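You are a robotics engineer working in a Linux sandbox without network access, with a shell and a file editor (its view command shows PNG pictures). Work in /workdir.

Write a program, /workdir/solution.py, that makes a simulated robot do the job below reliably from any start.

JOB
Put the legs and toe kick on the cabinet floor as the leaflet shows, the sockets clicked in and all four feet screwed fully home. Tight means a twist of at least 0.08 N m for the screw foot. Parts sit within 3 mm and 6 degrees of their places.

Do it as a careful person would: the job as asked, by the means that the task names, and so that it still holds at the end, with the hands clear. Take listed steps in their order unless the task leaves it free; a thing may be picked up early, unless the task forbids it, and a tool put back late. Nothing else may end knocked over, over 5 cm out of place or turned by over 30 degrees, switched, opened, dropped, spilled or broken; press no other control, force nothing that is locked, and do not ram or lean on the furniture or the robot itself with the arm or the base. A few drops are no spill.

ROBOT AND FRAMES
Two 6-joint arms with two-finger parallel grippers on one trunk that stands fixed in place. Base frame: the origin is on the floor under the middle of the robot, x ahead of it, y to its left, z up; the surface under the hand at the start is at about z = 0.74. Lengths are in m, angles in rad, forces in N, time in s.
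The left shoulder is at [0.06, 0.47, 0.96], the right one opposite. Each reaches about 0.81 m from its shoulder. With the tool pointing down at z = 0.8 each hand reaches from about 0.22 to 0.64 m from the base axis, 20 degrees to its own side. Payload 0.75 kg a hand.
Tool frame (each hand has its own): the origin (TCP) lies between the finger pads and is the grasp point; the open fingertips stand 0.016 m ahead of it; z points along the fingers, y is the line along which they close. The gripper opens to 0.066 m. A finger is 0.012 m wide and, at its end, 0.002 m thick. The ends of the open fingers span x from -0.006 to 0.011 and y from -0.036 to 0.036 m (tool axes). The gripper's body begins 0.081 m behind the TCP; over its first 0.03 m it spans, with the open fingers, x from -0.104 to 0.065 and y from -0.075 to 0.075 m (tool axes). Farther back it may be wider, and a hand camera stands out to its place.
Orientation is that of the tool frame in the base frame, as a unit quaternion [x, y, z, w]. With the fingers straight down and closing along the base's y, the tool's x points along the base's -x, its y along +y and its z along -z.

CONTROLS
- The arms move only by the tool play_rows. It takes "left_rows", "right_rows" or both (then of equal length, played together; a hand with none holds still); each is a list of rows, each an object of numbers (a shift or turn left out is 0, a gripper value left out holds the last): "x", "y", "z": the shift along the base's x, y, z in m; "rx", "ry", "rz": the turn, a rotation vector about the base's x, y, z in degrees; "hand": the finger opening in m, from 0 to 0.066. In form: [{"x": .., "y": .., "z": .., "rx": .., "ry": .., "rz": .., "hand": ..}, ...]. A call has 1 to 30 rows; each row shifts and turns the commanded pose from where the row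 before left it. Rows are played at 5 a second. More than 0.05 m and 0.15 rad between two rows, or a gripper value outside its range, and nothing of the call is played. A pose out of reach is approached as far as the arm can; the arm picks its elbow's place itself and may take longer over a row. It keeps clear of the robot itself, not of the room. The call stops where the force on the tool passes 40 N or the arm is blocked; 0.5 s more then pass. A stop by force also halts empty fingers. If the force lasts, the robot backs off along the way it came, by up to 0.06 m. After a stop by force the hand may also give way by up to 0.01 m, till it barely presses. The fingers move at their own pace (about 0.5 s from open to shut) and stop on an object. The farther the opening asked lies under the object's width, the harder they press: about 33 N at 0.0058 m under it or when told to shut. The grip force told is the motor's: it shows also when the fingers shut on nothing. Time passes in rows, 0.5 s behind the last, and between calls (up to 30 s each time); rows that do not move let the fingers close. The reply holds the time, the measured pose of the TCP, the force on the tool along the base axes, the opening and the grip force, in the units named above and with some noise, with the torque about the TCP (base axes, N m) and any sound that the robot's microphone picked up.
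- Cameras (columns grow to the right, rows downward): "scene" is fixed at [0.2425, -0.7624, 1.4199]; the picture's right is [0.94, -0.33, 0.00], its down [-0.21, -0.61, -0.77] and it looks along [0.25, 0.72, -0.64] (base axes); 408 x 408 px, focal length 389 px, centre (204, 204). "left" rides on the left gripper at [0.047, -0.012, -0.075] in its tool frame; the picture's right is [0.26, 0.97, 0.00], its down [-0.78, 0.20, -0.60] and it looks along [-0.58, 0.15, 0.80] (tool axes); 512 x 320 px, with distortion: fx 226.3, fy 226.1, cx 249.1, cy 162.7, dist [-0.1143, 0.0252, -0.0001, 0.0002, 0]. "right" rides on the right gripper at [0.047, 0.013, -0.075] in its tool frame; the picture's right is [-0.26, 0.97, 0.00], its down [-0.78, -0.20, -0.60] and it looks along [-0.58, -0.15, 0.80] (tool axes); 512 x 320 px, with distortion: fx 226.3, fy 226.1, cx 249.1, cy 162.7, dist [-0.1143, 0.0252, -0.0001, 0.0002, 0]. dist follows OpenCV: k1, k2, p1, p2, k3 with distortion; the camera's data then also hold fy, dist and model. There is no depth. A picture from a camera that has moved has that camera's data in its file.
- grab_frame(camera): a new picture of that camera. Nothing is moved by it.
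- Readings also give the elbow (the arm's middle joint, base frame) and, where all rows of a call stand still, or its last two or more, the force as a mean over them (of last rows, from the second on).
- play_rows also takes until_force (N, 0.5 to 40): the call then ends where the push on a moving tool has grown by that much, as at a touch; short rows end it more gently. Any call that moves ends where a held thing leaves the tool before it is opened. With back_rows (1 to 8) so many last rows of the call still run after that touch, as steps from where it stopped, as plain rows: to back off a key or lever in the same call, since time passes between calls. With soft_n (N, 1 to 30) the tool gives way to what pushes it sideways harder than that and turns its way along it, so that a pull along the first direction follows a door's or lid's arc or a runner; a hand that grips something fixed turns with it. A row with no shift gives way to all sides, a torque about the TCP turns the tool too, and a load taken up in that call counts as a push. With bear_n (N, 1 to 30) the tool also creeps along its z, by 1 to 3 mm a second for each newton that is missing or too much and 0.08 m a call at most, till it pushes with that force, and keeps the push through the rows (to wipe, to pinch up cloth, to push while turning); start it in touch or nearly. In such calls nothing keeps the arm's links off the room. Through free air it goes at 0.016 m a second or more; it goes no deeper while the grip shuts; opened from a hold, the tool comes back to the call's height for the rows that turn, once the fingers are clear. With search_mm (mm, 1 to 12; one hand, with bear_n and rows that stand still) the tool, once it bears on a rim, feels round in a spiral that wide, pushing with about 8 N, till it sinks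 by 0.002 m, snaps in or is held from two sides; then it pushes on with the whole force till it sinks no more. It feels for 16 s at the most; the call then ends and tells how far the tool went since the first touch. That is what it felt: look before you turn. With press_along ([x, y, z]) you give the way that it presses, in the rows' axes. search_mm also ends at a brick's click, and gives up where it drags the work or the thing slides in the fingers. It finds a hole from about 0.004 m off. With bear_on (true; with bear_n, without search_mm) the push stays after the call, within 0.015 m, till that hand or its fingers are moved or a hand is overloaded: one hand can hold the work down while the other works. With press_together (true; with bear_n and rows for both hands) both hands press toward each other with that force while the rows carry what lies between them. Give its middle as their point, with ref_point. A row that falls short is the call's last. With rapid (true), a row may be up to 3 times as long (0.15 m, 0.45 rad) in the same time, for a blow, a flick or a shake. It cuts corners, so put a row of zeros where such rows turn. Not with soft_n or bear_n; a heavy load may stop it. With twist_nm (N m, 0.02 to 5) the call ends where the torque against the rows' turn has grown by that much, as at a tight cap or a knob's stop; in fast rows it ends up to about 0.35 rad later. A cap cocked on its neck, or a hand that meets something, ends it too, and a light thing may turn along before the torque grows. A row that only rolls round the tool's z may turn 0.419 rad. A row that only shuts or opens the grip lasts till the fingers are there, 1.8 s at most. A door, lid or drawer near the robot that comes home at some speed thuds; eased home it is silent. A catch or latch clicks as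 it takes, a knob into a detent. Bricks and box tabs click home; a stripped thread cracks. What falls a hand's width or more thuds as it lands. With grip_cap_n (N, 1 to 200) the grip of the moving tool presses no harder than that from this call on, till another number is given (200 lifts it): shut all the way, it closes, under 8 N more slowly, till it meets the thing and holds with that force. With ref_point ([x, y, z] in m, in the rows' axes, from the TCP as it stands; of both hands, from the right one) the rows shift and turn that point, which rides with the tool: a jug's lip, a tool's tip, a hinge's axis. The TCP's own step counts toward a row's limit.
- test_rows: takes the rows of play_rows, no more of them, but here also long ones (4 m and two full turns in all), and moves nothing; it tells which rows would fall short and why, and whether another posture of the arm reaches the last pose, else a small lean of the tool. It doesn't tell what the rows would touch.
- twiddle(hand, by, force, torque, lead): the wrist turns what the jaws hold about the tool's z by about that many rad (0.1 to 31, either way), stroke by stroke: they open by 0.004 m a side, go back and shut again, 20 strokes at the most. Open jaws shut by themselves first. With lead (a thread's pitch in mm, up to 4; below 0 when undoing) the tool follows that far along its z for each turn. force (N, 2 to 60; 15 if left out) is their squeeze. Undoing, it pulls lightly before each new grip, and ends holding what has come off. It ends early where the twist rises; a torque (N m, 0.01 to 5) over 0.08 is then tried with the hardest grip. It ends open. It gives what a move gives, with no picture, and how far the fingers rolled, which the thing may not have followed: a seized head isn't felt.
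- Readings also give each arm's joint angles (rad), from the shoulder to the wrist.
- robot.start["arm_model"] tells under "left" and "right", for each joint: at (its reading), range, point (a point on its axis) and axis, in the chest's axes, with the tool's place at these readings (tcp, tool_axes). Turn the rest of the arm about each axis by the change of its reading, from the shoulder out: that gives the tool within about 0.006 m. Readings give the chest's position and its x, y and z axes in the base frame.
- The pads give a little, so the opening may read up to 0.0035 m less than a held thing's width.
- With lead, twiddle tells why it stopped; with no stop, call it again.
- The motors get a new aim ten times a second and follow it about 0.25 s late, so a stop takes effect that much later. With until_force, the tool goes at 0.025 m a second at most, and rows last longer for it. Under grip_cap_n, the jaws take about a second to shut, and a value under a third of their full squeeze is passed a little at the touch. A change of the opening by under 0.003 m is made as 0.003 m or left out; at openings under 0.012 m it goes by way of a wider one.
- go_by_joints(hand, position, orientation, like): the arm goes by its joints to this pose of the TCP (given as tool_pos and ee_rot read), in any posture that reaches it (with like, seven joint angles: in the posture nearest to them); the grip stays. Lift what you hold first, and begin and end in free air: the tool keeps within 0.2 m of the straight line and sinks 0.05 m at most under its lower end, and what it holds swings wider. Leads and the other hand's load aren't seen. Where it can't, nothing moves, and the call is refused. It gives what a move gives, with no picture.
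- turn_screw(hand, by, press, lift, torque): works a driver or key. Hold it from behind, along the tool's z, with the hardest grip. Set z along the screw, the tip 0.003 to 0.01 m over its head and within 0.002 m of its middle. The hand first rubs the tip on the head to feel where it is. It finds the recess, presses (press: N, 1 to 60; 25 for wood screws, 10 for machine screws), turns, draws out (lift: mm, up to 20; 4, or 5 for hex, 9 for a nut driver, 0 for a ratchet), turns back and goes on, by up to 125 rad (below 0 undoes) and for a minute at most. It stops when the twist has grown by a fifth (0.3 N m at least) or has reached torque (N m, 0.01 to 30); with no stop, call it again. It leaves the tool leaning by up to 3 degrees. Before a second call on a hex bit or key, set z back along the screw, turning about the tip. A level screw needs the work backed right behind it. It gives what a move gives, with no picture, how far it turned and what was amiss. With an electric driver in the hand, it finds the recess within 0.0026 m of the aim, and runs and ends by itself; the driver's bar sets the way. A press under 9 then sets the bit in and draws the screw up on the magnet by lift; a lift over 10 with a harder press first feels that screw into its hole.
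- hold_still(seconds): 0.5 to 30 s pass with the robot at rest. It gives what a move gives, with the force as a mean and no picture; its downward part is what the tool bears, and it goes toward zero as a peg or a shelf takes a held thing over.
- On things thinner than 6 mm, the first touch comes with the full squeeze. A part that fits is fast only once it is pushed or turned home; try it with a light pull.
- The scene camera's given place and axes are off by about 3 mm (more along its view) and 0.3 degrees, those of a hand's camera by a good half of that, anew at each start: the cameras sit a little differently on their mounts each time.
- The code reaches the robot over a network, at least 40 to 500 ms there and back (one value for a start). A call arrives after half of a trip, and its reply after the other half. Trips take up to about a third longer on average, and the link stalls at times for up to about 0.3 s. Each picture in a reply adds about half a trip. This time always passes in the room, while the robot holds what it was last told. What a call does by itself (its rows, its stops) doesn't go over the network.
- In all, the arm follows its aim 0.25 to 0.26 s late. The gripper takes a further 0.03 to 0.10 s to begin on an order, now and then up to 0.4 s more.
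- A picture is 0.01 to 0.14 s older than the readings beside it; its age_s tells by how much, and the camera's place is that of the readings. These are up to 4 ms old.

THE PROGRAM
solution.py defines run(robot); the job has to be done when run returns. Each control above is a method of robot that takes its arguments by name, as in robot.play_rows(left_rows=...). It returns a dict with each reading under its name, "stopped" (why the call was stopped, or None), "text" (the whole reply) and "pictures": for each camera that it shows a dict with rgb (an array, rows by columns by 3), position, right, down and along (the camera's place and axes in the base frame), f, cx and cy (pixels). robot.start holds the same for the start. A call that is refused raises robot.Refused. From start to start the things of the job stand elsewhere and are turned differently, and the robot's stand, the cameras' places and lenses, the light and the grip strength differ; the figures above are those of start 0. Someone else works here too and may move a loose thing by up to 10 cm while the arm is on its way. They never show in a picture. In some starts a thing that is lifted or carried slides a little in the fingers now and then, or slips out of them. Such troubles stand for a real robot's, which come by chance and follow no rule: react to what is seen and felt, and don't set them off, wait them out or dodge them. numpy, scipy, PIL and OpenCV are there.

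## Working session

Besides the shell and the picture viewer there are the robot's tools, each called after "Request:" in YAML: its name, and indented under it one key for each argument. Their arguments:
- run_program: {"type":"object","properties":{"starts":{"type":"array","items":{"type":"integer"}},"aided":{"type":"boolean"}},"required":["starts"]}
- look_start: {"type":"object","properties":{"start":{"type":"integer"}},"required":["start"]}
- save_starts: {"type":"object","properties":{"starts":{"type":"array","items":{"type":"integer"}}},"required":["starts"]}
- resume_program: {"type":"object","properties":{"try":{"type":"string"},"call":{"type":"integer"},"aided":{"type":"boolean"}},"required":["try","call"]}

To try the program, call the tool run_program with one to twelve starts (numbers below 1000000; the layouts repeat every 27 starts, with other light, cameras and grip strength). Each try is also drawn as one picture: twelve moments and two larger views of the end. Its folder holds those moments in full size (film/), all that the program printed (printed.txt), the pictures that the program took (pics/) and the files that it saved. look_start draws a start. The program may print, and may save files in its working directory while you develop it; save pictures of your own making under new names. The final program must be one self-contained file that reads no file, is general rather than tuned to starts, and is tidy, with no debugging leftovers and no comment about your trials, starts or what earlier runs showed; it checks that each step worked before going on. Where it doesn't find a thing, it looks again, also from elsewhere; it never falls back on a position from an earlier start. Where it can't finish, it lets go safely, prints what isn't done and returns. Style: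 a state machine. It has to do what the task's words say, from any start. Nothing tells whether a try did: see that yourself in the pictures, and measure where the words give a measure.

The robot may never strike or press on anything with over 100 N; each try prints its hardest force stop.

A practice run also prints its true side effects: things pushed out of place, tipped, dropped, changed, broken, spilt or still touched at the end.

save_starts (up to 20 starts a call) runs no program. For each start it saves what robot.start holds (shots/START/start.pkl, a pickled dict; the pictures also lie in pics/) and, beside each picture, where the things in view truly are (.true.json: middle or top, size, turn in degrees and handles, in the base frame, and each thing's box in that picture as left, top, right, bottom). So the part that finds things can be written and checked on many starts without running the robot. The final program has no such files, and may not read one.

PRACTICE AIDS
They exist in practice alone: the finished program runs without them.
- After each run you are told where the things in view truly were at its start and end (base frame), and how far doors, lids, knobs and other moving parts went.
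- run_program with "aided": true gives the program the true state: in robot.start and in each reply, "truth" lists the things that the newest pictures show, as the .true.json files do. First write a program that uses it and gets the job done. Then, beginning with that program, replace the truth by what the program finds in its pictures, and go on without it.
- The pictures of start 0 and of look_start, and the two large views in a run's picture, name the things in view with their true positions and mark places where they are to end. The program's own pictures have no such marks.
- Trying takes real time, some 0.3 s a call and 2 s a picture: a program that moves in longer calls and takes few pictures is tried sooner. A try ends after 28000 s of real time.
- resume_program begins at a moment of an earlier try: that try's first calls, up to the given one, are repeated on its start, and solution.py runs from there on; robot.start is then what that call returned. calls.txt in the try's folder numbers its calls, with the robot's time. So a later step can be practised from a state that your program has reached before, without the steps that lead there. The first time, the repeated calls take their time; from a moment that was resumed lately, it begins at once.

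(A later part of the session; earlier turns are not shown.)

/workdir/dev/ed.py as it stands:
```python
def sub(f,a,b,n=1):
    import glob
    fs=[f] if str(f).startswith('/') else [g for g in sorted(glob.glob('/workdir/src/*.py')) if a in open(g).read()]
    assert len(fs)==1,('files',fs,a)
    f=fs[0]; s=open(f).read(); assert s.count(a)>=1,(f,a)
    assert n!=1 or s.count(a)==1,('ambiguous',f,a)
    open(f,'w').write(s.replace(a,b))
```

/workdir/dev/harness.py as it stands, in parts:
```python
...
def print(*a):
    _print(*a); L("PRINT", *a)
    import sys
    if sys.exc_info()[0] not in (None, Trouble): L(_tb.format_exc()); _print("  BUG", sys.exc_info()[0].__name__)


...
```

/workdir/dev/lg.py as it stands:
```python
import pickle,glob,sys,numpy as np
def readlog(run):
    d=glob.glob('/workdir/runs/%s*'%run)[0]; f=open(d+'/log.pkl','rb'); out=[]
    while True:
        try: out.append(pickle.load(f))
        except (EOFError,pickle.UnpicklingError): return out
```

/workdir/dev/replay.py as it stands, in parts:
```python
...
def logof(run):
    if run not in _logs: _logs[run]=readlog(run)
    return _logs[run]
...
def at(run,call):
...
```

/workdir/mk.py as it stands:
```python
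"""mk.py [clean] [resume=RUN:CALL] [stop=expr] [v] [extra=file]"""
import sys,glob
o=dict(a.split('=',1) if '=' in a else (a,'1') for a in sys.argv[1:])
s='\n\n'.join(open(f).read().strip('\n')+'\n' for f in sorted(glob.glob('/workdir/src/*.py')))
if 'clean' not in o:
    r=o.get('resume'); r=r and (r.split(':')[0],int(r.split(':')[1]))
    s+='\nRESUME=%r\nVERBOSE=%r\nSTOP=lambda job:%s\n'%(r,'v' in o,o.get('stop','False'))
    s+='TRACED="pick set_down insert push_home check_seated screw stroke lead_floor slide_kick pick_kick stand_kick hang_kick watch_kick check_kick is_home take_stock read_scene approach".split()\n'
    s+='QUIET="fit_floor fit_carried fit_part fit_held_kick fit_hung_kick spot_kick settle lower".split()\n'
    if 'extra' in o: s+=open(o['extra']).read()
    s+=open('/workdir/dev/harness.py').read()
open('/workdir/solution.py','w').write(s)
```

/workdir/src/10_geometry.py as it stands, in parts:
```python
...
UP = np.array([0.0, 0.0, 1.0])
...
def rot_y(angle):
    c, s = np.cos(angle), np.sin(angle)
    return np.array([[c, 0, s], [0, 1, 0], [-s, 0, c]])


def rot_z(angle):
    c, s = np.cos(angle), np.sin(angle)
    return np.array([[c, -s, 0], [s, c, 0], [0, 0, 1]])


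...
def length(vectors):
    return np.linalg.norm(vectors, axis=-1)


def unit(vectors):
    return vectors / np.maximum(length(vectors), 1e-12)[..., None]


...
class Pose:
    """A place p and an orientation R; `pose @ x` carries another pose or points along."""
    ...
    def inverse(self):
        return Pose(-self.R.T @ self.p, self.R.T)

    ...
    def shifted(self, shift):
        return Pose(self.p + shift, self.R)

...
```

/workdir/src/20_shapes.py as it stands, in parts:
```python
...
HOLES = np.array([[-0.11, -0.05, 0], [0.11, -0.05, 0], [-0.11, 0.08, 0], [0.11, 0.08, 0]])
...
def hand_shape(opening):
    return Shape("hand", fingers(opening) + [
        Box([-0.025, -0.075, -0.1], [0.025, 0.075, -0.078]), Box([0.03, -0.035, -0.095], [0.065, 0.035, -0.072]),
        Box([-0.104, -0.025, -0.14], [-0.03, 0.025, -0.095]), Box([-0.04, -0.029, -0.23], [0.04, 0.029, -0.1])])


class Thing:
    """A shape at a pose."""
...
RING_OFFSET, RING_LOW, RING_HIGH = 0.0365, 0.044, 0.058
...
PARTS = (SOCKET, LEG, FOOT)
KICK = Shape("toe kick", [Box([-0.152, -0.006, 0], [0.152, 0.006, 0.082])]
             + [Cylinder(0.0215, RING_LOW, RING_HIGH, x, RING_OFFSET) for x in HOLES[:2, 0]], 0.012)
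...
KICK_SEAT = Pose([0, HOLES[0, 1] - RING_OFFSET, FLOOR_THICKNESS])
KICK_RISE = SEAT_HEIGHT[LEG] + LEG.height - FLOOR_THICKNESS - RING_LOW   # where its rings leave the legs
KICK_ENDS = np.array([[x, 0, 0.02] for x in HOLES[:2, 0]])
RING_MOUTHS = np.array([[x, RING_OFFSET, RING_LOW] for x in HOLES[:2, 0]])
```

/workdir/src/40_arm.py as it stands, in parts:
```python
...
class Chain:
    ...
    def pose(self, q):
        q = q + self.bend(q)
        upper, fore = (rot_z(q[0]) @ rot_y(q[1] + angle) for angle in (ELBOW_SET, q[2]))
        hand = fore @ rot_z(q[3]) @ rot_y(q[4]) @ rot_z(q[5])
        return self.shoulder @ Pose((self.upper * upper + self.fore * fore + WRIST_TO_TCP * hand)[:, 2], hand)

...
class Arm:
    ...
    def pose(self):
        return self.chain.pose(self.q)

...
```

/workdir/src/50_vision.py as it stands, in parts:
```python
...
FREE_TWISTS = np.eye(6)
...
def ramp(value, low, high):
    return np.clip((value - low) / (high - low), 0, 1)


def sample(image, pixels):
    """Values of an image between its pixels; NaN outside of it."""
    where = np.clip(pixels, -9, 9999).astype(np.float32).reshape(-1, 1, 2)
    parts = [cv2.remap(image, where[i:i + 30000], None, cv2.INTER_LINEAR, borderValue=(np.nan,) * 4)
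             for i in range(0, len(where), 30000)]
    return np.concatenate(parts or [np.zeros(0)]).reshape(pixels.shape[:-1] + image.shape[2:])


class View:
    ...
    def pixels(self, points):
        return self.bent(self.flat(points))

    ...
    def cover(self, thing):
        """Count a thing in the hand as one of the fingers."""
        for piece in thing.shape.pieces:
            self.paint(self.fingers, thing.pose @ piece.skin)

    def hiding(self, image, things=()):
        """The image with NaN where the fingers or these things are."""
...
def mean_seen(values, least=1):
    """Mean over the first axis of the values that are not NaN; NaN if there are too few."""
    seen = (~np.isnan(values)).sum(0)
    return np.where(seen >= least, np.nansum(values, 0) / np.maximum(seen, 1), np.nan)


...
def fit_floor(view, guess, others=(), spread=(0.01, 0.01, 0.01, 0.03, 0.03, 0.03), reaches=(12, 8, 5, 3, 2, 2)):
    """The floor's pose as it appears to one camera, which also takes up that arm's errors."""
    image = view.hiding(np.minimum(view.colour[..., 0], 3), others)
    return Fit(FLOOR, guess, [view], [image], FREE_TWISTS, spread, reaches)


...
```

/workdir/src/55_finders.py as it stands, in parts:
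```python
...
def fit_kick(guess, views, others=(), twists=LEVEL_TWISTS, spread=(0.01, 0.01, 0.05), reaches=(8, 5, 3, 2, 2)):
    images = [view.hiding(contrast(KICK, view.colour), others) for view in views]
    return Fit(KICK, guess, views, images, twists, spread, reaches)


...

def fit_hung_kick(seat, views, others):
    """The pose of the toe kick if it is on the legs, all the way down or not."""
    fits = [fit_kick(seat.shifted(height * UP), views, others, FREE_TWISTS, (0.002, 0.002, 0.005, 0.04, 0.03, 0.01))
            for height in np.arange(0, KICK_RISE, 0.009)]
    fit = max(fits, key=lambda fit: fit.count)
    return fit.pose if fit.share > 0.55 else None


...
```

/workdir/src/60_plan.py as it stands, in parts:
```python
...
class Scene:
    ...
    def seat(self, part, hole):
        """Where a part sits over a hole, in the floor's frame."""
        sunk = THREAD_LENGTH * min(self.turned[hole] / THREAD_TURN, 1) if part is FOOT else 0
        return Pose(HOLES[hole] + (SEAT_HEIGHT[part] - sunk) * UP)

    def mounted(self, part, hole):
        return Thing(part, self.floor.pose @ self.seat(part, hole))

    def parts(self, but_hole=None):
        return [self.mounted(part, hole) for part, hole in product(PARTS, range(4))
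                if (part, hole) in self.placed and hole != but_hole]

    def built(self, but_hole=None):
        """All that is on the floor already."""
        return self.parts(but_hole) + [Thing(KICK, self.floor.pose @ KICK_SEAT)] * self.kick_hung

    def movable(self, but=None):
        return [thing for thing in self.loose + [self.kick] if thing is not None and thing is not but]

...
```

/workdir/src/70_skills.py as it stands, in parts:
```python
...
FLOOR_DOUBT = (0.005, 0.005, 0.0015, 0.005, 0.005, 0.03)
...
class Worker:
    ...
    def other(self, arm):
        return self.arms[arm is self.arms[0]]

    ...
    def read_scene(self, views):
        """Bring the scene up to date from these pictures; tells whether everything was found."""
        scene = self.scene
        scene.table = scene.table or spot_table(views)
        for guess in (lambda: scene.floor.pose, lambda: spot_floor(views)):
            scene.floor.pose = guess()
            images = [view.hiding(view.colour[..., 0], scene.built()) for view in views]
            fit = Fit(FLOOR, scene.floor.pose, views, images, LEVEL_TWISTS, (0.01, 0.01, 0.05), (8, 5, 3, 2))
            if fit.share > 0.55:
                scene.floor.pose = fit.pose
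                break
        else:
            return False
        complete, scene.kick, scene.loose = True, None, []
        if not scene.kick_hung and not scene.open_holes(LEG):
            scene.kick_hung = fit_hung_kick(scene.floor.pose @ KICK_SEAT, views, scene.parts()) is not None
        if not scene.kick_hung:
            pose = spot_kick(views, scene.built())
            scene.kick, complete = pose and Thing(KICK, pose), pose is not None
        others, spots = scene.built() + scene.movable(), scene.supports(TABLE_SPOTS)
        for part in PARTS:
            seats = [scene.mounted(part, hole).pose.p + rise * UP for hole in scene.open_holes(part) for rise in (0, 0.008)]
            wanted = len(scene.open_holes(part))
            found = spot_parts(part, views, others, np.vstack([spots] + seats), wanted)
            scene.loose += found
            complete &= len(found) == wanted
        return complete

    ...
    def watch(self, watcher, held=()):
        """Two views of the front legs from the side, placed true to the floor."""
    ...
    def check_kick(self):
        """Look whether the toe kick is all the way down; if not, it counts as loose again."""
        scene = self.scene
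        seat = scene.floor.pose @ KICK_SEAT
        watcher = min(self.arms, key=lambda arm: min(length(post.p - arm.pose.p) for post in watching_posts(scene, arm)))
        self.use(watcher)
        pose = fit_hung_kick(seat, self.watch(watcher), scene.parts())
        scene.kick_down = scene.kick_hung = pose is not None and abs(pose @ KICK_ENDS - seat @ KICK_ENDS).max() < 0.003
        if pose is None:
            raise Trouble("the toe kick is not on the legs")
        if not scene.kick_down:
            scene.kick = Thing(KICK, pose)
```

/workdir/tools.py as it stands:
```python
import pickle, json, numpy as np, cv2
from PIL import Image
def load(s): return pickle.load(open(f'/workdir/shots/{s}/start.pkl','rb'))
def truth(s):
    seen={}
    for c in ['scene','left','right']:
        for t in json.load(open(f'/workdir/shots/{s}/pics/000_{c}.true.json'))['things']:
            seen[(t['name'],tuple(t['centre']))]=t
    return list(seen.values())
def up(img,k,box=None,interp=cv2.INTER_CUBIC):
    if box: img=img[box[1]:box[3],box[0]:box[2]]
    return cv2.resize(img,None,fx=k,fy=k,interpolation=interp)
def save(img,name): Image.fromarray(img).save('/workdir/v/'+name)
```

View /workdir/v/a.png

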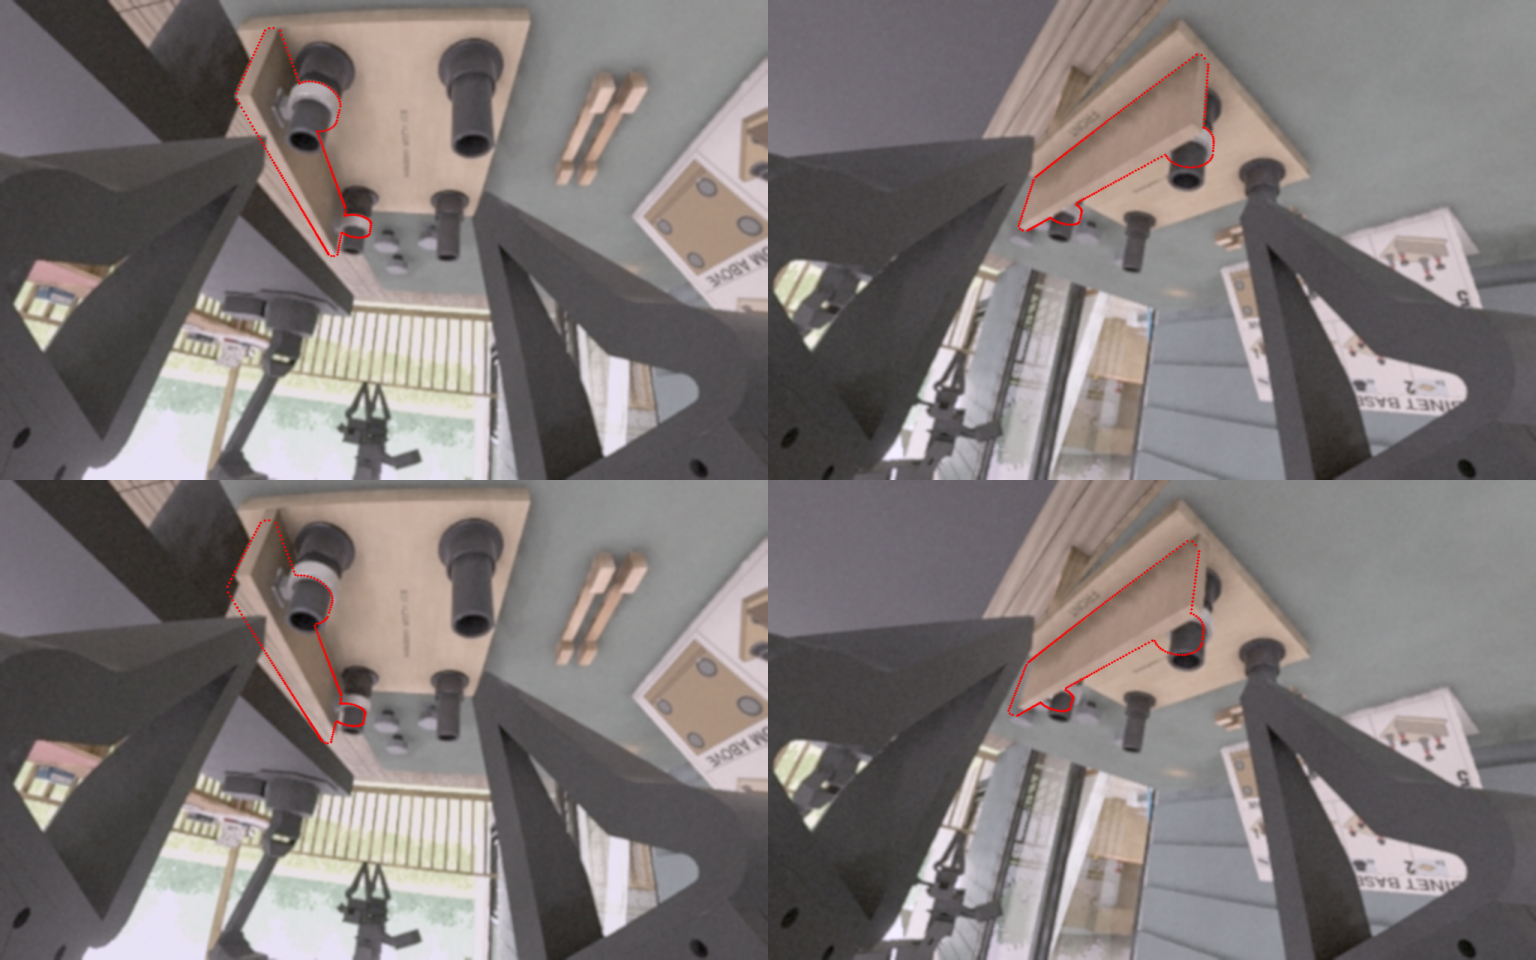

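```bash
cd /workdir && cat dev/ed.py && cat > /tmp/a.py <<'E'
exec(open('/workdir/dev/ed.py').read())
sub(0,'''def fit_hung_kick(seat, views, others):
    """The pose of the toe kick if it is on the legs, all the way down or not."""
    fits = [fit_kick(seat.shifted(height * UP), views, others, FREE_TWISTS, (0.002, 0.002, 0.005, 0.04, 0.03, 0.01))
            for height in np.arange(0, KICK_RISE, 0.009)]
    fit = max(fits, key=lambda fit: fit.count)
    return fit.pose if fit.share > 0.55 else None
''','''def ring_rise(mouth, views):
    """How far above its place a white ring of the toe kick is seen on its black leg; NaN if it is not there."""
    rises, depth, scores, weights = np.arange(-0.006, KICK_RISE, 0.0005), RING_HIGH - RING_LOW, [], []
    for view in views:
        image, toward = view.hiding(ramp(view.colour[..., 2], 0.5, 1.6)), unit((view.pose.p - mouth) * [1, 1, 0])
        facing = np.array([rot_z(angle) @ toward for angle in np.linspace(-0.8, 0.8, 9)])[:, None]
        under, low, top, above = (sample(image, view.pixels(mouth + radius * facing + (z + rises[:, None]) * UP))
                                  for radius, z in ((0.0215, -0.003), (0.0215, 0.003), (0.0195, depth), (0.016, depth + 0.003)))
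        scores.append(np.nan_to_num(mean_seen(np.maximum(low - under, 0) + np.maximum(top - above, 0), 5)) / 2)
        weights.append(scores[-1].max() ** 2 / length(view.pose.p - mouth) ** 2 + 1e-9)
    score = np.average(scores, 0, weights)
    print(round(score.max(),2),end=' ')
    return np.average(rises, weights=np.maximum(score - 0.8 * score.max(), 0)) if score.max() > 0.3 else np.nan
''')
E
python /tmp/a.py; cat > /tmp/b.py <<'E'
exec(open('/workdir/dev/replay.py').read())
import re
def placed(run,cs):
    vs=[]
    for c in cs:
        job,v=at(run,c); sc=job.scene
        v.cover(Thing(hand_shape(KICK.grip_width), job.other(v.arm).pose))
        fl=fit_floor(v,sc.floor.pose,sc.built()+sc.loose,FLOOR_DOUBT); v.pose=sc.floor.pose@fl.pose.inverse@v.pose; vs.append(v)
    return job,vs
for run,cs in (('039_start0',(506,509)),('039_start24',(488,491)),('039_start26',(483,486))):
    job,vs=placed(run,cs); seat=job.scene.floor.pose@KICK_SEAT
    for vv in (vs,vs[:1],vs[1:]):
        print(run,[round(ring_rise(m,vv)*1e3,1) for m in seat@RING_MOUTHS],[round(ring_rise(m,vv)*1e3,1) for m in seat@(RING_MOUTHS+[0,.13,0])])
for run in ('037_start4','037_start15','033_start5'):
    cs=[n for name,n,k,r in logof(run)[1:] if name=='grab_frame'][-12:]
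    for c in cs:
        job,vs=placed(run,[c]); seat=job.scene.floor.pose@KICK_SEAT
        print(run,c,[round(ring_rise(m,vs)*1e3,1) for m in seat@RING_MOUTHS],[round(ring_rise(m,vs)*1e3,1) for m in seat@(RING_MOUTHS+[0,.13,0])])
E
python /tmp/b.py | sed 's/np.float64//g' | head -40
```

```text
def sub(f,a,b,n=1):
    import glob
    fs=[f] if str(f).startswith('/') else [g for g in sorted(glob.glob('/workdir/src/*.py')) if a in open(g).read()]
    assert len(fs)==1,('files',fs,a)
    f=fs[0]; s=open(f).read(); assert s.count(a)>=1,(f,a)
    assert n!=1 or s.count(a)==1,('ambiguous',f,a)
    open(f,'w').write(s.replace(a,b))
0.57 0.36 0.07 0.03 039_start0 [(-0.0), (-0.3)] [nan, nan]
0.63 0.4 0.07 0.04 039_start0 [(-0.1), (-0.2)] [nan, nan]
0.3 0.27 0.0 0.03 039_start0 [(1.3), nan] [nan, nan]
0.56 0.38 0.06 0.02 039_start24 [(-0.5), (-0.7)] [nan, nan]
0.62 0.42 0.07 0.0 039_start24 [(-0.6), (-0.7)] [nan, nan]
0.41 0.33 0.03 0.02 039_start24 [(-0.3), (-0.9)] [nan, nan]
0.6 0.43 0.07 0.02 039_start26 [(-0.9), (-0.9)] [nan, nan]
0.64 0.47 0.08 0.0 039_start26 [(-0.7), (-0.9)] [nan, nan]
0.54 0.36 0.03 0.02 039_start26 [(-1.3), (-0.8)] [nan, nan]
0.07 0.0 0.0 0.15 037_start4 821 [nan, nan] [nan, nan]
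0.0 0.0 0.0 0.0 037_start4 825 [nan, nan] [nan, nan]
0.0 0.08 0.0 0.0 037_start4 832 [nan, nan] [nan, nan]
0.2 0.39 0.0 0.0 037_start4 843 [nan, (0.7)] [nan, nan]
0.0 0.55 0.04 0.13 037_start4 850 [nan, (0.1)] [nan, nan]
0.0 0.55 0.08 0.12 037_start4 862 [nan, (-0.1)] [nan, nan]
0.0 0.5 0.1 0.13 037_start4 864 [nan, (0.1)] [nan, nan]
0.0 0.0 0.05 0.0 037_start4 866 [nan, nan] [nan, nan]
0.0 0.0 0.06 0.0 037_start4 877 [nan, nan] [nan, nan]
0.0 0.0 0.05 0.0 037_start4 888 [nan, nan] [nan, nan]
0.0 0.0 0.04 0.0 037_start4 900 [nan, nan] [nan, nan]
0.0 0.52 0.08 0.15 037_start4 913 [nan, (0.2)] [nan, nan]
0.0 0.0 0.0 0.0 037_start15 798 [nan, nan] [nan, nan]
0.12 0.25 0.0 0.0 037_start15 806 [nan, nan] [nan, nan]
0.19 0.29 0.0 0.0 037_start15 816 [nan, nan] [nan, nan]
0.0 0.44 0.04 0.1 037_start15 825 [nan, (-0.2)] [nan, nan]
0.0 0.4 0.06 0.09 037_start15 835 [nan, (-0.2)] [nan, nan]
0.0 0.4 0.06 0.07 037_start15 837 [nan, (0.1)] [nan, nan]
0.0 0.0 0.04 0.0 037_start15 839 [nan, nan] [nan, nan]
0.0 0.0 0.05 0.0 037_start15 850 [nan, nan] [nan, nan]
0.0 0.0 0.06 0.0 037_start15 861 [nan, nan] [nan, nan]
0.0 0.0 0.05 0.0 037_start15 872 [nan, nan] [nan, nan]
0.0 0.0 0.06 0.0 037_start15 883 [nan, nan] [nan, nan]
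0.0 0.38 0.04 0.09 037_start15 898 [nan, (-0.3)] [nan, nan]
0.0 0.0 0.0 0.0 033_start5 640 [nan, nan] [nan, nan]
0.0 0.28 0.0 0.0 033_start5 647 [nan, nan] [nan, nan]
0.22 0.43 0.0 0.0 033_start5 658 [nan, (1.2)] [nan, nan]
0.0 0.57 0.04 0.14 033_start5 665 [nan, (0.3)] [nan, nan]
0.0 0.51 0.08 0.08 033_start5 676 [nan, (-0.3)] [nan, nan]
0.0 0.49 0.09 0.15 033_start5 678 [nan, (-0.1)] [nan, nan]
0.0 0.0 0.05 0.0 033_start5 680 [nan, nan] [nan, nan]
```

```bash
cd /workdir && cat > /tmp/a.py <<'E'
exec(open('/workdir/dev/ed.py').read())
sub(0,'''    print(round(score.max(),2),end=' ')
    return np.average(rises, weights=np.maximum(score - 0.8 * score.max(), 0)) if score.max() > 0.3 else np.nan
''','''    return np.average(rises, weights=np.maximum(score - 0.8 * score.max(), 0)) if score.max() > 0.22 else np.nan


def spot_hung_kick(seat, views):
    """The pose of the toe kick if it is on the legs, all the way down or not."""
    first, second = (ring_rise(mouth, views) for mouth in seat @ RING_MOUTHS)
    if np.isnan(first + second):
        return None
    return seat @ Pose((first + second) / 2 * UP, rot_y((first - second) / length(RING_MOUTHS[1] - RING_MOUTHS[0])))
''')
sub(0,'''fit_hung_kick(scene.floor.pose @ KICK_SEAT, views, scene.parts()) is not None''','''spot_hung_kick(scene.floor.pose @ KICK_SEAT, views) is not None''')
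sub(0,'''        pose = fit_hung_kick(seat, self.watch(watcher), scene.parts())
        scene.kick_down = scene.kick_hung = pose is not None and abs(pose @ KICK_ENDS - seat @ KICK_ENDS).max() < 0.003
''','''        pose = spot_hung_kick(seat, self.watch(watcher))
        scene.kick_down = scene.kick_hung = bool(pose and (pose @ RING_MOUTHS - seat @ RING_MOUTHS)[:, 2].max() < 0.003)
''')
sub(0,'''KICK_ENDS = np.array([[x, 0, 0.02] for x in HOLES[:2, 0]])
''','')
sub(0,'''    def parts(self, but_hole=None):
        return [self.mounted(part, hole) for part, hole in product(PARTS, range(4))
                if (part, hole) in self.placed and hole != but_hole]

    def built(self, but_hole=None):
        """All that is on the floor already."""
        return self.parts(but_hole) + [Thing(KICK, self.floor.pose @ KICK_SEAT)] * self.kick_hung
''','''    def built(self, but_hole=None):
        """All that is on the floor already."""
        parts = [self.mounted(part, hole) for part, hole in product(PARTS, range(4))
                 if (part, hole) in self.placed and hole != but_hole]
        return parts + [Thing(KICK, self.floor.pose @ KICK_SEAT)] * self.kick_hung
''')
E
python /tmp/a.py; grep -n "parts()\|KICK_ENDS" src/* dev/*.py; sed -i 's/fit_hung_kick/ring_rise/' mk.py; python mk.py v "stop=job.troubles>5"
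```

```text
(no output)
```

Request:
run_program:
  starts: [1,2,3,6,7,8,9,10,11,12,13,14]
  aided: true

```text
start 1: the program ran to its end; ended at 1894 s after 724 calls; force stops 0; side effects: none; picture: runs/040_start1/film.png
truly, at the start (base frame, m): cabinet floor middle [0.411, 0.032, 0.749], turned -94.0 degrees; cabinet leg middle [0.43, 0.315, 0.782], turned -47.0 degrees; cabinet leg middle [0.7, 0.186, 0.782], turned 9.0 degrees; cabinet leg middle [0.364, -0.226, 0.782], turned -89.0 degrees; cabinet leg middle [0.612, -0.189, 0.782], turned 178.0 degrees; toe kick middle [0.621, 0.02, 0.781], turned -90.0 degrees; leg socket middle [0.353, 0.32, 0.76], turned -18.0 degrees; leg socket middle [0.402, 0.449, 0.76], turned -118.0 degrees; leg socket middle [0.549, 0.245, 0.76], turned -70.0 degrees; leg socket middle [0.678, 0.31, 0.76], turned 173.0 degrees; screw foot middle [0.38, -0.36, 0.757], turned -117.0 degrees; screw foot middle [0.463, -0.224, 0.757], turned 177.0 degrees; screw foot middle [0.298, -0.313, 0.757], turned -62.0 degrees; screw foot middle [0.539, -0.234, 0.757], turned 169.0 degrees
truly, at the end (base frame, m): cabinet floor middle [0.359, -0.006, 0.749], turned -93.0 degrees; cabinet leg middle [0.445, 0.099, 0.806], turned -143.0 degrees; cabinet leg middle [0.315, 0.107, 0.806], turned -142.0 degrees; cabinet leg middle [0.433, -0.121, 0.806], turned -8.0 degrees; cabinet leg middle [0.302, -0.113, 0.806], turned -169.0 degrees; toe kick middle [0.577, 0.27, 0.758], turned -88.0 degrees; leg socket middle [0.315, 0.107, 0.768], turned -52.0 degrees; leg socket middle [0.432, -0.121, 0.768], turned -120.0 degrees; leg socket middle [0.445, 0.099, 0.768], turned -172.0 degrees; leg socket middle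 [0.302, -0.113, 0.768], turned 120.0 degrees; screw foot middle [0.38, -0.36, 0.757], turned -117.0 degrees; screw foot middle [0.463, -0.224, 0.757], turned 177.0 degrees; screw foot middle [0.298, -0.313, 0.757], turned -62.0 degrees; screw foot middle [0.539, -0.234, 0.757], turned 169.0 degrees
KICK: the left hand missed the toe kick
KICK: the toe kick is not found
KICK: the toe kick is not found
KICK: the toe kick is not found
KICK: the toe kick is not found
KICK: the toe kick is not found
troubles 6 calls 724

start 2: the program ran to its end; ended at 3966 s after 1728 calls; force stops 1, the hardest at 40 N; side effects: none; picture: runs/040_start2/film.png
truly, at the start (base frame, m): cabinet floor middle [0.465, -0.06, 0.749], turned -93.0 degrees; cabinet leg middle [0.638, 0.159, 0.782], turned 177.0 degrees; cabinet leg middle [0.705, 0.171, 0.782], turned 70.0 degrees; cabinet leg middle [0.642, -0.373, 0.782], turned -80.0 degrees; cabinet leg middle [0.581, -0.427, 0.782], turned 30.0 degrees; toe kick middle [0.671, -0.13, 0.781], turned -90.0 degrees; leg socket middle [0.552, 0.34, 0.76], turned 172.0 degrees; leg socket middle [0.363, 0.185, 0.76], turned 145.0 degrees; leg socket middle [0.405, 0.309, 0.76], turned 110.0 degrees; leg socket middle [0.48, 0.213, 0.76], turned -179.0 degrees; screw foot middle [0.457, -0.454, 0.757], turned -130.0 degrees; screw foot middle [0.478, -0.3, 0.757], turned -82.0 degrees; screw foot middle [0.666, -0.523, 0.757], turned 162.0 degrees; screw foot middle [0.397, -0.279, 0.757], turned 174.0 degrees
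truly, at the end (base frame, m): cabinet floor middle [0.375, -0.01, 0.749], turned -97.0 degrees; cabinet leg middle [0.469, 0.089, 0.806], turned 71.0 degrees; cabinet leg middle [0.34, 0.105, 0.806], turned 105.0 degrees; cabinet leg middle [0.312, -0.113, 0.806], turned -106.0 degrees; cabinet leg middle [0.441, -0.13, 0.806], turned 110.0 degrees; toe kick middle [0.315, -0.003, 0.799], turned -97.0 degrees; leg socket middle [0.34, 0.105, 0.768], turned 120.0 degrees; leg socket middle [0.441, -0.13, 0.768], turned 141.0 degrees; leg socket middle [0.312, -0.113, 0.768], turned 151.0 degrees; screw foot middle [0.34, 0.105, 0.847], turned 49.0 degrees; screw foot middle [0.312, -0.113, 0.847], turned -164.0 degrees; screw foot middle [0.348, 0.016, 0.775], turned -42.0 degrees; screw foot middle [0.441, -0.13, 0.847], turned -130.0 degrees
KICK: the cabinet floor is not where it was
KICK: the cabinet floor is not where it was
KICK: the toe kick does not go over the legs
KICK: the cabinet floor is not where it was
KICK: the toe kick does not go over the legs
FEET: the foot is not where it was
troubles 6 calls 1728

start 3: the program ran to its end; ended at 2317 s after 950 calls; force stops 1, the hardest at 40 N; side effects: none; picture: runs/040_start3/film.png
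truly, at the start (base frame, m): cabinet floor middle [0.399, 0.023, 0.749], turned -89.0 degrees; cabinet leg middle [0.509, 0.34, 0.782], turned -134.0 degrees; cabinet leg middle [0.619, 0.395, 0.782], turned -179.0 degrees; cabinet leg middle [0.472, -0.265, 0.782], turned 87.0 degrees; cabinet leg middle [0.339, -0.303, 0.782], turned -152.0 degrees; toe kick middle [0.621, 0.02, 0.781], turned -90.0 degrees; leg socket middle [0.326, 0.276, 0.76], turned -72.0 degrees; leg socket middle [0.382, 0.38, 0.76], turned -32.0 degrees; leg socket middle [0.517, 0.239, 0.76], turned -107.0 degrees; leg socket middle [0.467, 0.447, 0.76], turned -93.0 degrees; screw foot middle [0.335, -0.207, 0.757], turned -104.0 degrees; screw foot middle [0.552, -0.348, 0.757], turned 103.0 degrees; screw foot middle [0.465, -0.2, 0.757], turned -75.0 degrees; screw foot middle [0.474, -0.349, 0.757], turned -52.0 degrees
truly, at the end (base frame, m): cabinet floor middle [0.376, 0.004, 0.749], turned -86.0 degrees; cabinet leg middle [0.448, 0.118, 0.806], turned -11.0 degrees; cabinet leg middle [0.318, 0.11, 0.806], turned 30.0 degrees; cabinet leg middle [0.463, -0.101, 0.806], turned -113.0 degrees; cabinet leg middle [0.333, -0.109, 0.806], turned 141.0 degrees; toe kick middle [0.315, 0.0, 0.799], turned -86.0 degrees; leg socket middle [0.318, 0.11, 0.768], turned -100.0 degrees; leg socket middle [0.333, -0.11, 0.768], turned -68.0 degrees; leg socket middle [0.448, 0.119, 0.768], turned 172.0 degrees; leg socket middle [0.463, -0.101, 0.768], turned -106.0 degrees; screw foot middle [0.333, -0.109, 0.847], turned 93.0 degrees; screw foot middle [0.448, 0.118, 0.847], turned -168.0 degrees; screw foot middle [0.463, -0.101, 0.847], turned 62.0 degrees; screw foot middle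 [0.318, 0.11, 0.847], turned 161.0 degrees
CHECK: a foot is not fully home
CHECK: a foot is not fully home
CHECK: a foot is not fully home
troubles 3 calls 950

start 6: the program ran to its end; ended at 2293 s after 1015 calls; force stops 0; side effects: none; picture: runs/040_start6/film.png
truly, at the start (base frame, m): cabinet floor middle [0.41, -0.066, 0.749], turned -89.0 degrees; cabinet leg middle [0.591, 0.113, 0.782], turned 110.0 degrees; cabinet leg middle [0.659, 0.175, 0.782], turned 112.0 degrees; cabinet leg middle [0.296, -0.392, 0.782], turned -22.0 degrees; cabinet leg middle [0.383, -0.325, 0.782], turned 174.0 degrees; toe kick middle [0.621, -0.08, 0.781], turned -90.0 degrees; leg socket middle [0.588, 0.229, 0.76], turned -6.0 degrees; leg socket middle [0.578, 0.321, 0.76], turned -8.0 degrees; leg socket middle [0.462, 0.192, 0.76], turned -12.0 degrees; leg socket middle [0.353, 0.277, 0.76], turned -31.0 degrees; screw foot middle [0.646, -0.366, 0.757], turned -143.0 degrees; screw foot middle [0.527, -0.294, 0.757], turned 63.0 degrees; screw foot middle [0.375, -0.523, 0.757], turned 131.0 degrees; screw foot middle [0.518, -0.374, 0.757], turned 96.0 degrees
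truly, at the end (base frame, m): cabinet floor middle [0.36, -0.014, 0.749], turned -89.0 degrees; cabinet leg middle [0.437, 0.098, 0.806], turned 149.0 degrees; cabinet leg middle [0.307, 0.095, 0.806], turned 144.0 degrees; cabinet leg middle [0.312, -0.125, 0.806], turned -5.0 degrees; cabinet leg middle [0.442, -0.122, 0.806], turned -163.0 degrees; toe kick middle [0.299, -0.015, 0.799], turned -89.0 degrees; leg socket middle [0.312, -0.125, 0.768], turned -45.0 degrees; leg socket middle [0.437, 0.098, 0.768], turned -112.0 degrees; leg socket middle [0.307, 0.095, 0.768], turned -33.0 degrees; leg socket middle [0.442, -0.122, 0.768], turned 17.0 degrees; screw foot middle [0.307, 0.095, 0.847], turned -10.0 degrees; screw foot middle [0.442, -0.122, 0.847], turned 89.0 degrees; screw foot middle [0.437, 0.098, 0.847], turned 131.0 degrees; screw foot middle [0.312, -0.125, 0.847], turned 73.0 degrees
SOCKETS: the socket is not where it was
LEGS: the leg is not where it was
CHECK: a foot is not fully home
CHECK: a foot is not fully home
troubles 4 calls 1015

start 7: the program ran to its end; ended at 2149 s after 880 calls; force stops 0; side effects: none; picture: runs/040_start7/film.png
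truly, at the start (base frame, m): cabinet floor middle [0.421, -0.152, 0.749], turned -87.0 degrees; cabinet leg middle [0.509, 0.063, 0.782], turned -147.0 degrees; cabinet leg middle [0.419, 0.076, 0.782], turned -40.0 degrees; cabinet leg middle [0.621, -0.412, 0.782], turned 51.0 degrees; cabinet leg middle [0.397, -0.418, 0.782], turned -146.0 degrees; toe kick middle [0.621, -0.13, 0.781], turned -90.0 degrees; leg socket middle [0.322, 0.095, 0.76], turned -63.0 degrees; leg socket middle [0.624, 0.233, 0.76], turned -178.0 degrees; leg socket middle [0.369, 0.226, 0.76], turned 102.0 degrees; leg socket middle [0.281, 0.227, 0.76], turned 97.0 degrees; screw foot middle [0.325, -0.383, 0.757], turned 105.0 degrees; screw foot middle [0.641, -0.336, 0.757], turned 97.0 degrees; screw foot middle [0.556, -0.377, 0.757], turned -86.0 degrees; screw foot middle [0.511, -0.52, 0.757], turned -107.0 degrees
truly, at the end (base frame, m): cabinet floor middle [0.363, -0.031, 0.749], turned -95.0 degrees; cabinet leg middle [0.453, 0.071, 0.806], turned 58.0 degrees; cabinet leg middle [0.323, 0.082, 0.806], turned -65.0 degrees; cabinet leg middle [0.304, -0.137, 0.806], turned 28.0 degrees; cabinet leg middle [0.434, -0.148, 0.806], turned -79.0 degrees; toe kick middle [0.303, -0.026, 0.799], turned -95.0 degrees; leg socket middle [0.323, 0.082, 0.768], turned 170.0 degrees; leg socket middle [0.434, -0.148, 0.768], turned -154.0 degrees; leg socket middle [0.304, -0.137, 0.768], turned -119.0 degrees; leg socket middle [0.453, 0.071, 0.768], turned 26.0 degrees; screw foot middle [0.304, -0.137, 0.847], turned 25.0 degrees; screw foot middle [0.323, 0.082, 0.847], turned 114.0 degrees; screw foot middle [0.434, -0.148, 0.847], turned -24.0 degrees; screw foot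 middle [0.453, 0.071, 0.847], turned 12.0 degrees
CHECK: a foot is not fully home
troubles 1 calls 880

start 8: the program ran to its end; ended at 2568 s after 1150 calls; force stops 3, the hardest at 40 N; side effects: none; picture: runs/040_start8/film.png
truly, at the start (base frame, m): cabinet floor middle [0.462, 0.031, 0.749], turned -90.0 degrees; cabinet leg middle [0.621, 0.372, 0.782], turned 48.0 degrees; cabinet leg middle [0.56, 0.278, 0.782], turned -21.0 degrees; cabinet leg middle [0.486, -0.169, 0.782], turned -6.0 degrees; cabinet leg middle [0.616, -0.248, 0.782], turned 30.0 degrees; toe kick middle [0.662, 0.107, 0.781], turned 98.0 degrees; leg socket middle [0.386, 0.252, 0.76], turned 137.0 degrees; leg socket middle [0.496, 0.45, 0.76], turned -112.0 degrees; leg socket middle [0.479, 0.258, 0.76], turned -76.0 degrees; leg socket middle [0.396, 0.407, 0.76], turned -13.0 degrees; screw foot middle [0.418, -0.178, 0.757], turned -24.0 degrees; screw foot middle [0.474, -0.284, 0.757], turned -75.0 degrees; screw foot middle [0.36, -0.277, 0.757], turned -105.0 degrees; screw foot middle [0.584, -0.423, 0.757], turned 61.0 degrees
truly, at the end (base frame, m): cabinet floor middle [0.395, 0.02, 0.749], turned -100.0 degrees; cabinet leg middle [0.365, 0.137, 0.806], turned -91.0 degrees; cabinet leg middle [0.493, 0.115, 0.806], turned -179.0 degrees; cabinet leg middle [0.455, -0.101, 0.806], turned 110.0 degrees; cabinet leg middle [0.327, -0.079, 0.806], turned -77.0 degrees; toe kick middle [0.335, 0.03, 0.799], turned -100.0 degrees; leg socket middle [0.365, 0.137, 0.768], turned 103.0 degrees; leg socket middle [0.455, -0.102, 0.768], turned -107.0 degrees; leg socket middle [0.327, -0.079, 0.768], turned -104.0 degrees; leg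 socket middle [0.493, 0.115, 0.768], turned -134.0 degrees; screw foot middle [0.455, -0.101, 0.847], turned 90.0 degrees; screw foot middle [0.365, 0.137, 0.847], turned 170.0 degrees; screw foot middle [0.327, -0.079, 0.847], turned 96.0 degrees; screw foot middle [0.493, 0.115, 0.847], turned -99.0 degrees
SOCKETS: the left hand missed the socket
KICK: the toe kick is not where it was
KICK: the toe kick is not where it was
CHECK: a foot is not fully home
CHECK: a foot is not fully home
troubles 5 calls 1150

start 9: the program ran to its end; ended at 1813 s after 768 calls; force stops 1, the hardest at 40 N; side effects: none; picture: runs/040_start9/film.png
truly, at the start (base frame, m): cabinet floor middle [0.425, -0.055, 0.749], turned -88.0 degrees; cabinet leg middle [0.486, 0.17, 0.782], turned -100.0 degrees; cabinet leg middle [0.405, 0.147, 0.782], turned 49.0 degrees; cabinet leg middle [0.588, -0.304, 0.782], turned -21.0 degrees; cabinet leg middle [0.429, -0.427, 0.782], turned 130.0 degrees; toe kick middle [0.621, -0.08, 0.781], turned -90.0 degrees; leg socket middle [0.409, 0.276, 0.76], turned 27.0 degrees; leg socket middle [0.313, 0.247, 0.76], turned 146.0 degrees; leg socket middle [0.618, 0.19, 0.76], turned 60.0 degrees; leg socket middle [0.512, 0.341, 0.76], turned 48.0 degrees; screw foot middle [0.56, -0.414, 0.757], turned -130.0 degrees; screw foot middle [0.335, -0.443, 0.757], turned -125.0 degrees; screw foot middle [0.456, -0.287, 0.757], turned -1.0 degrees; screw foot middle [0.343, -0.279, 0.757], turned -15.0 degrees
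truly, at the end (base frame, m): cabinet floor middle [0.345, -0.05, 0.749], turned -78.0 degrees; cabinet leg middle [0.274, 0.047, 0.806], turned 73.0 degrees; cabinet leg middle [0.401, 0.074, 0.806], turned -67.0 degrees; cabinet leg middle [0.446, -0.142, 0.806], turned -66.0 degrees; cabinet leg middle [0.319, -0.168, 0.806], turned -13.0 degrees; toe kick middle [0.286, -0.062, 0.799], turned -78.0 degrees; leg socket middle [0.446, -0.141, 0.768], turned 69.0 degrees; leg socket middle [0.274, 0.048, 0.768], turned 145.0 degrees; leg socket middle [0.318, -0.168, 0.768], turned 35.0 degrees; leg socket middle [0.401, 0.074, 0.768], turned -44.0 degrees; screw foot middle [0.401, 0.074, 0.847], turned 66.0 degrees; screw foot middle [0.274, 0.047, 0.847], turned -172.0 degrees; screw foot middle [0.446, -0.142, 0.847], turned -54.0 degrees; screw foot middle [0.319, -0.168, 0.847], turned 173.0 degrees
troubles 0 calls 768

start 10: the program ran to its end; ended at 1599 s after 790 calls; force stops 0; side effects: none; picture: runs/040_start10/film.png
truly, at the start (base frame, m): cabinet floor middle [0.47, 0.07, 0.749], turned -90.0 degrees; cabinet leg middle [0.434, 0.349, 0.782], turned -16.0 degrees; cabinet leg middle [0.471, 0.282, 0.782], turned 128.0 degrees; cabinet leg middle [0.633, -0.119, 0.782], turned -73.0 degrees; cabinet leg middle [0.422, -0.114, 0.782], turned -98.0 degrees; toe kick middle [0.671, 0.07, 0.781], turned -90.0 degrees; leg socket middle [0.391, 0.474, 0.76], turned -40.0 degrees; leg socket middle [0.357, 0.352, 0.76], turned 138.0 degrees; leg socket middle [0.577, 0.418, 0.76], turned -14.0 degrees; leg socket middle [0.636, 0.292, 0.76], turned -29.0 degrees; screw foot middle [0.44, -0.197, 0.757], turned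 -136.0 degrees; screw foot middle [0.48, -0.388, 0.757], turned -76.0 degrees; screw foot middle [0.412, -0.314, 0.757], turned 98.0 degrees; screw foot middle [0.561, -0.266, 0.757], turned 170.0 degrees
truly, at the end (base frame, m): cabinet floor middle [0.377, -0.004, 0.749], turned -94.0 degrees; cabinet leg middle [0.335, 0.108, 0.806], turned -105.0 degrees; cabinet leg middle [0.465, 0.099, 0.806], turned -21.0 degrees; cabinet leg middle [0.32, -0.111, 0.806], turned -51.0 degrees; cabinet leg middle [0.45, -0.119, 0.806], turned -34.0 degrees; toe kick middle [0.317, 0.0, 0.799], turned -94.0 degrees; leg socket middle [0.45, -0.12, 0.768], turned -43.0 degrees; leg socket middle [0.335, 0.109, 0.768], turned 103.0 degrees; leg socket middle [0.465, 0.1, 0.768], turned -126.0 degrees; leg socket middle [0.32, -0.111, 0.768], turned -47.0 degrees; screw foot middle [0.45, -0.119, 0.847], turned -93.0 degrees; screw foot middle [0.465, 0.099, 0.847], turned 111.0 degrees; screw foot middle [0.32, -0.111, 0.847], turned 112.0 degrees; screw foot middle [0.335, 0.108, 0.847], turned 52.0 degrees
troubles 0 calls 790

start 11: the program ran to its end; ended at 2288 s after 950 calls; force stops 1, the hardest at 40 N; side effects: none; picture: runs/040_start11/film.png
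truly, at the start (base frame, m): cabinet floor middle [0.416, -0.05, 0.749], turned -87.0 degrees; cabinet leg middle [0.688, -0.146, 0.782], turned 23.0 degrees; cabinet leg middle [0.445, 0.232, 0.782], turned 166.0 degrees; cabinet leg middle [0.552, -0.287, 0.782], turned 55.0 degrees; cabinet leg middle [0.445, -0.312, 0.782], turned 158.0 degrees; toe kick middle [0.621, -0.08, 0.781], turned -90.0 degrees; leg socket middle [0.473, 0.363, 0.76], turned -45.0 degrees; leg socket middle [0.311, 0.302, 0.76], turned -134.0 degrees; leg socket middle [0.551, 0.231, 0.76], turned -173.0 degrees; leg socket middle [0.663, 0.132, 0.76], turned 142.0 degrees; screw foot middle [0.555, -0.471, 0.757], turned 90.0 degrees; screw foot middle [0.307, -0.361, 0.757], turned 159.0 degrees; screw foot middle [0.43, -0.521, 0.757], turned 168.0 degrees; screw foot middle [0.424, -0.39, 0.757], turned 72.0 degrees
truly, at the end (base frame, m): cabinet floor middle [0.364, -0.006, 0.749], turned -88.0 degrees; cabinet leg middle [0.31, 0.102, 0.806], turned 66.0 degrees; cabinet leg middle [0.44, 0.107, 0.806], turned 78.0 degrees; cabinet leg middle [0.317, -0.117, 0.806], turned 24.0 degrees; cabinet leg middle [0.448, -0.113, 0.806], turned -168.0 degrees; toe kick middle [0.302, -0.009, 0.799], turned -88.0 degrees; leg socket middle [0.44, 0.107, 0.768], turned -149.0 degrees; leg socket middle [0.31, 0.102, 0.768], turned -156.0 degrees; leg socket middle [0.447, -0.113, 0.768], turned -144.0 degrees; leg socket middle [0.317, -0.118, 0.768], turned 104.0 degrees; screw foot middle [0.31, 0.102, 0.856], turned 66.0 degrees; screw foot middle [0.317, -0.117, 0.847], turned 75.0 degrees; screw foot middle [0.333, 0.012, 0.775], turned 177.0 degrees; screw foot middle [0.448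, -0.113, 0.847], turned 116.0 degrees
FEET: the foot is not in its seat
FEET: the left hand did not get to its grasp
FEET: a foot is not found
FEET: a foot is not found
FEET: a foot is not found
FEET: a foot is not found
troubles 6 calls 950

start 12: the program ran to its end; ended at 1856 s after 908 calls; force stops 0; side effects: none; picture: runs/040_start12/film.png
truly, at the start (base frame, m): cabinet floor middle [0.402, 0.027, 0.749], turned -91.0 degrees; cabinet leg middle [0.469, 0.373, 0.782], turned 86.0 degrees; cabinet leg middle [0.487, 0.229, 0.782], turned -178.0 degrees; cabinet leg middle [0.633, 0.209, 0.782], turned 65.0 degrees; cabinet leg middle [0.621, -0.307, 0.782], turned 38.0 degrees; toe kick middle [0.587, -0.008, 0.781], turned -90.0 degrees; leg socket middle [0.331, 0.268, 0.76], turned -81.0 degrees; leg socket middle [0.658, 0.314, 0.76], turned -109.0 degrees; leg socket middle [0.386, 0.424, 0.76], turned -82.0 degrees; leg socket middle [0.562, 0.324, 0.76], turned 165.0 degrees; screw foot middle [0.427, -0.214, 0.757], turned -119.0 degrees; screw foot middle [0.531, -0.396, 0.757], turned 13.0 degrees; screw foot middle [0.338, -0.324, 0.757], turned 13.0 degrees; screw foot middle [0.531, -0.268, 0.757], turned -14.0 degrees
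truly, at the end (base frame, m): cabinet floor middle [0.363, 0.0, 0.749], turned -91.0 degrees; cabinet leg middle [0.314, 0.11, 0.806], turned -115.0 degrees; cabinet leg middle [0.444, 0.109, 0.806], turned -14.0 degrees; cabinet leg middle [0.442, -0.111, 0.806], turned -180.0 degrees; cabinet leg middle [0.312, -0.109, 0.806], turned -26.0 degrees; toe kick middle [0.302, 0.001, 0.799], turned -91.0 degrees; leg socket middle [0.314, 0.11, 0.768], turned -106.0 degrees; leg socket middle [0.312, -0.11, 0.768], turned -164.0 degrees; leg socket middle [0.442, -0.111, 0.768], turned -80.0 degrees; leg socket middle [0.444, 0.109, 0.768], turned 54.0 degrees; screw foot middle [0.442, -0.111, 0.847], turned 63.0 degrees; screw foot middle [0.444, 0.109, 0.847], turned 140.0 degrees; screw foot middle [0.312, -0.109, 0.847], turned -58.0 degrees; screw foot middle [0.314, 0.11, 0.847], turned 107.0 degrees
CHECK: a foot is not fully home
troubles 1 calls 908

start 13: the program ran to its end; ended at 2104 s after 916 calls; force stops 1, the hardest at 40 N; side effects: none; picture: runs/040_start13/film.png
truly, at the start (base frame, m): cabinet floor middle [0.423, 0.09, 0.749], turned -84.0 degrees; cabinet leg middle [0.381, 0.421, 0.782], turned -131.0 degrees; cabinet leg middle [0.65, 0.323, 0.782], turned -14.0 degrees; cabinet leg middle [0.418, -0.161, 0.782], turned -82.0 degrees; cabinet leg middle [0.51, -0.181, 0.782], turned -150.0 degrees; toe kick middle [0.621, 0.07, 0.781], turned -90.0 degrees; leg socket middle [0.379, 0.348, 0.76], turned 8.0 degrees; leg socket middle [0.578, 0.351, 0.76], turned 90.0 degrees; leg socket middle [0.511, 0.479, 0.76], turned 153.0 degrees; leg socket middle [0.389, 0.532, 0.76], turned -3.0 degrees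; screw foot middle [0.339, -0.15, 0.757], turned 95.0 degrees; screw foot middle [0.399, -0.246, 0.757], turned -120.0 degrees; screw foot middle [0.561, -0.261, 0.757], turned 82.0 degrees; screw foot middle [0.321, -0.217, 0.757], turned 93.0 degrees
truly, at the end (base frame, m): cabinet floor middle [0.363, 0.06, 0.749], turned -93.0 degrees; cabinet leg middle [0.32, 0.173, 0.806], turned 12.0 degrees; cabinet leg middle [0.45, 0.165, 0.806], turned 172.0 degrees; cabinet leg middle [0.437, -0.054, 0.806], turned -68.0 degrees; cabinet leg middle [0.307, -0.046, 0.806], turned -168.0 degrees; toe kick middle [0.303, 0.064, 0.799], turned -93.0 degrees; leg socket middle [0.32, 0.173, 0.768], turned 7.0 degrees; leg socket middle [0.45, 0.165, 0.768], turned -28.0 degrees; leg socket middle [0.307, -0.047, 0.768], turned 94.0 degrees; leg socket middle [0.437, -0.054, 0.768], turned -14.0 degrees; screw foot middle [0.307, -0.046, 0.847], turned 16.0 degrees; screw foot middle [0.437, -0.054, 0.847], turned -113.0 degrees; screw foot middle [0.45, 0.165, 0.847], turned 4.0 degrees; screw foot middle [0.32, 0.173, 0.847], turned -5.0 degrees
CHECK: a foot is not fully home
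CHECK: a foot is not fully home
troubles 2 calls 916

start 14: the program ran to its end; ended at 2607 s after 1134 calls; force stops 0; side effects: none; picture: runs/040_start14/film.png
truly, at the start (base frame, m): cabinet floor middle [0.416, -0.041, 0.749], turned -93.0 degrees; cabinet leg middle [0.665, 0.255, 0.782], turned -25.0 degrees; cabinet leg middle [0.499, 0.407, 0.782], turned -123.0 degrees; cabinet leg middle [0.57, -0.319, 0.782], turned -159.0 degrees; cabinet leg middle [0.567, -0.239, 0.782], turned -149.0 degrees; toe kick middle [0.621, -0.03, 0.781], turned -90.0 degrees; leg socket middle [0.67, 0.337, 0.76], turned 69.0 degrees; leg socket middle [0.382, 0.394, 0.76], turned 146.0 degrees; leg socket middle [0.58, 0.189, 0.76], turned -127.0 degrees; leg socket middle [0.383, 0.272, 0.76], turned -116.0 degrees; screw foot middle [0.312, -0.336, 0.757], turned -160.0 degrees; screw foot middle [0.462, -0.27, 0.757], turned -77.0 degrees; screw foot middle [0.44, -0.369, 0.757], turned 155.0 degrees; screw foot middle [0.663, -0.332, 0.757], turned 135.0 degrees
truly, at the end (base frame, m): cabinet floor middle [0.368, 0.015, 0.749], turned -86.0 degrees; cabinet leg middle [0.311, 0.121, 0.806], turned -143.0 degrees; cabinet leg middle [0.441, 0.13, 0.806], turned -35.0 degrees; cabinet leg middle [0.326, -0.098, 0.806], turned 157.0 degrees; cabinet leg middle [0.455, -0.089, 0.806], turned 99.0 degrees; toe kick middle [0.307, 0.011, 0.799], turned -86.0 degrees; leg socket middle [0.455, -0.089, 0.768], turned 100.0 degrees; leg socket middle [0.44, 0.13, 0.768], turned 43.0 degrees; leg socket middle [0.326, -0.098, 0.768], turned -155.0 degrees; leg socket middle [0.311, 0.121, 0.768], turned -144.0 degrees; screw foot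 middle [0.326, -0.098, 0.847], turned 111.0 degrees; screw foot middle [0.455, -0.089, 0.847], turned 155.0 degrees; screw foot middle [0.311, 0.121, 0.847], turned 62.0 degrees; screw foot middle [0.441, 0.13, 0.847], turned -145.0 degrees
CHECK: a foot is not fully home
CHECK: a foot is not fully home
CHECK: a foot is not fully home
CHECK: a foot is not fully home
CHECK: a foot is not fully home
CHECK: a foot is not fully home
troubles 6 calls 1134
```

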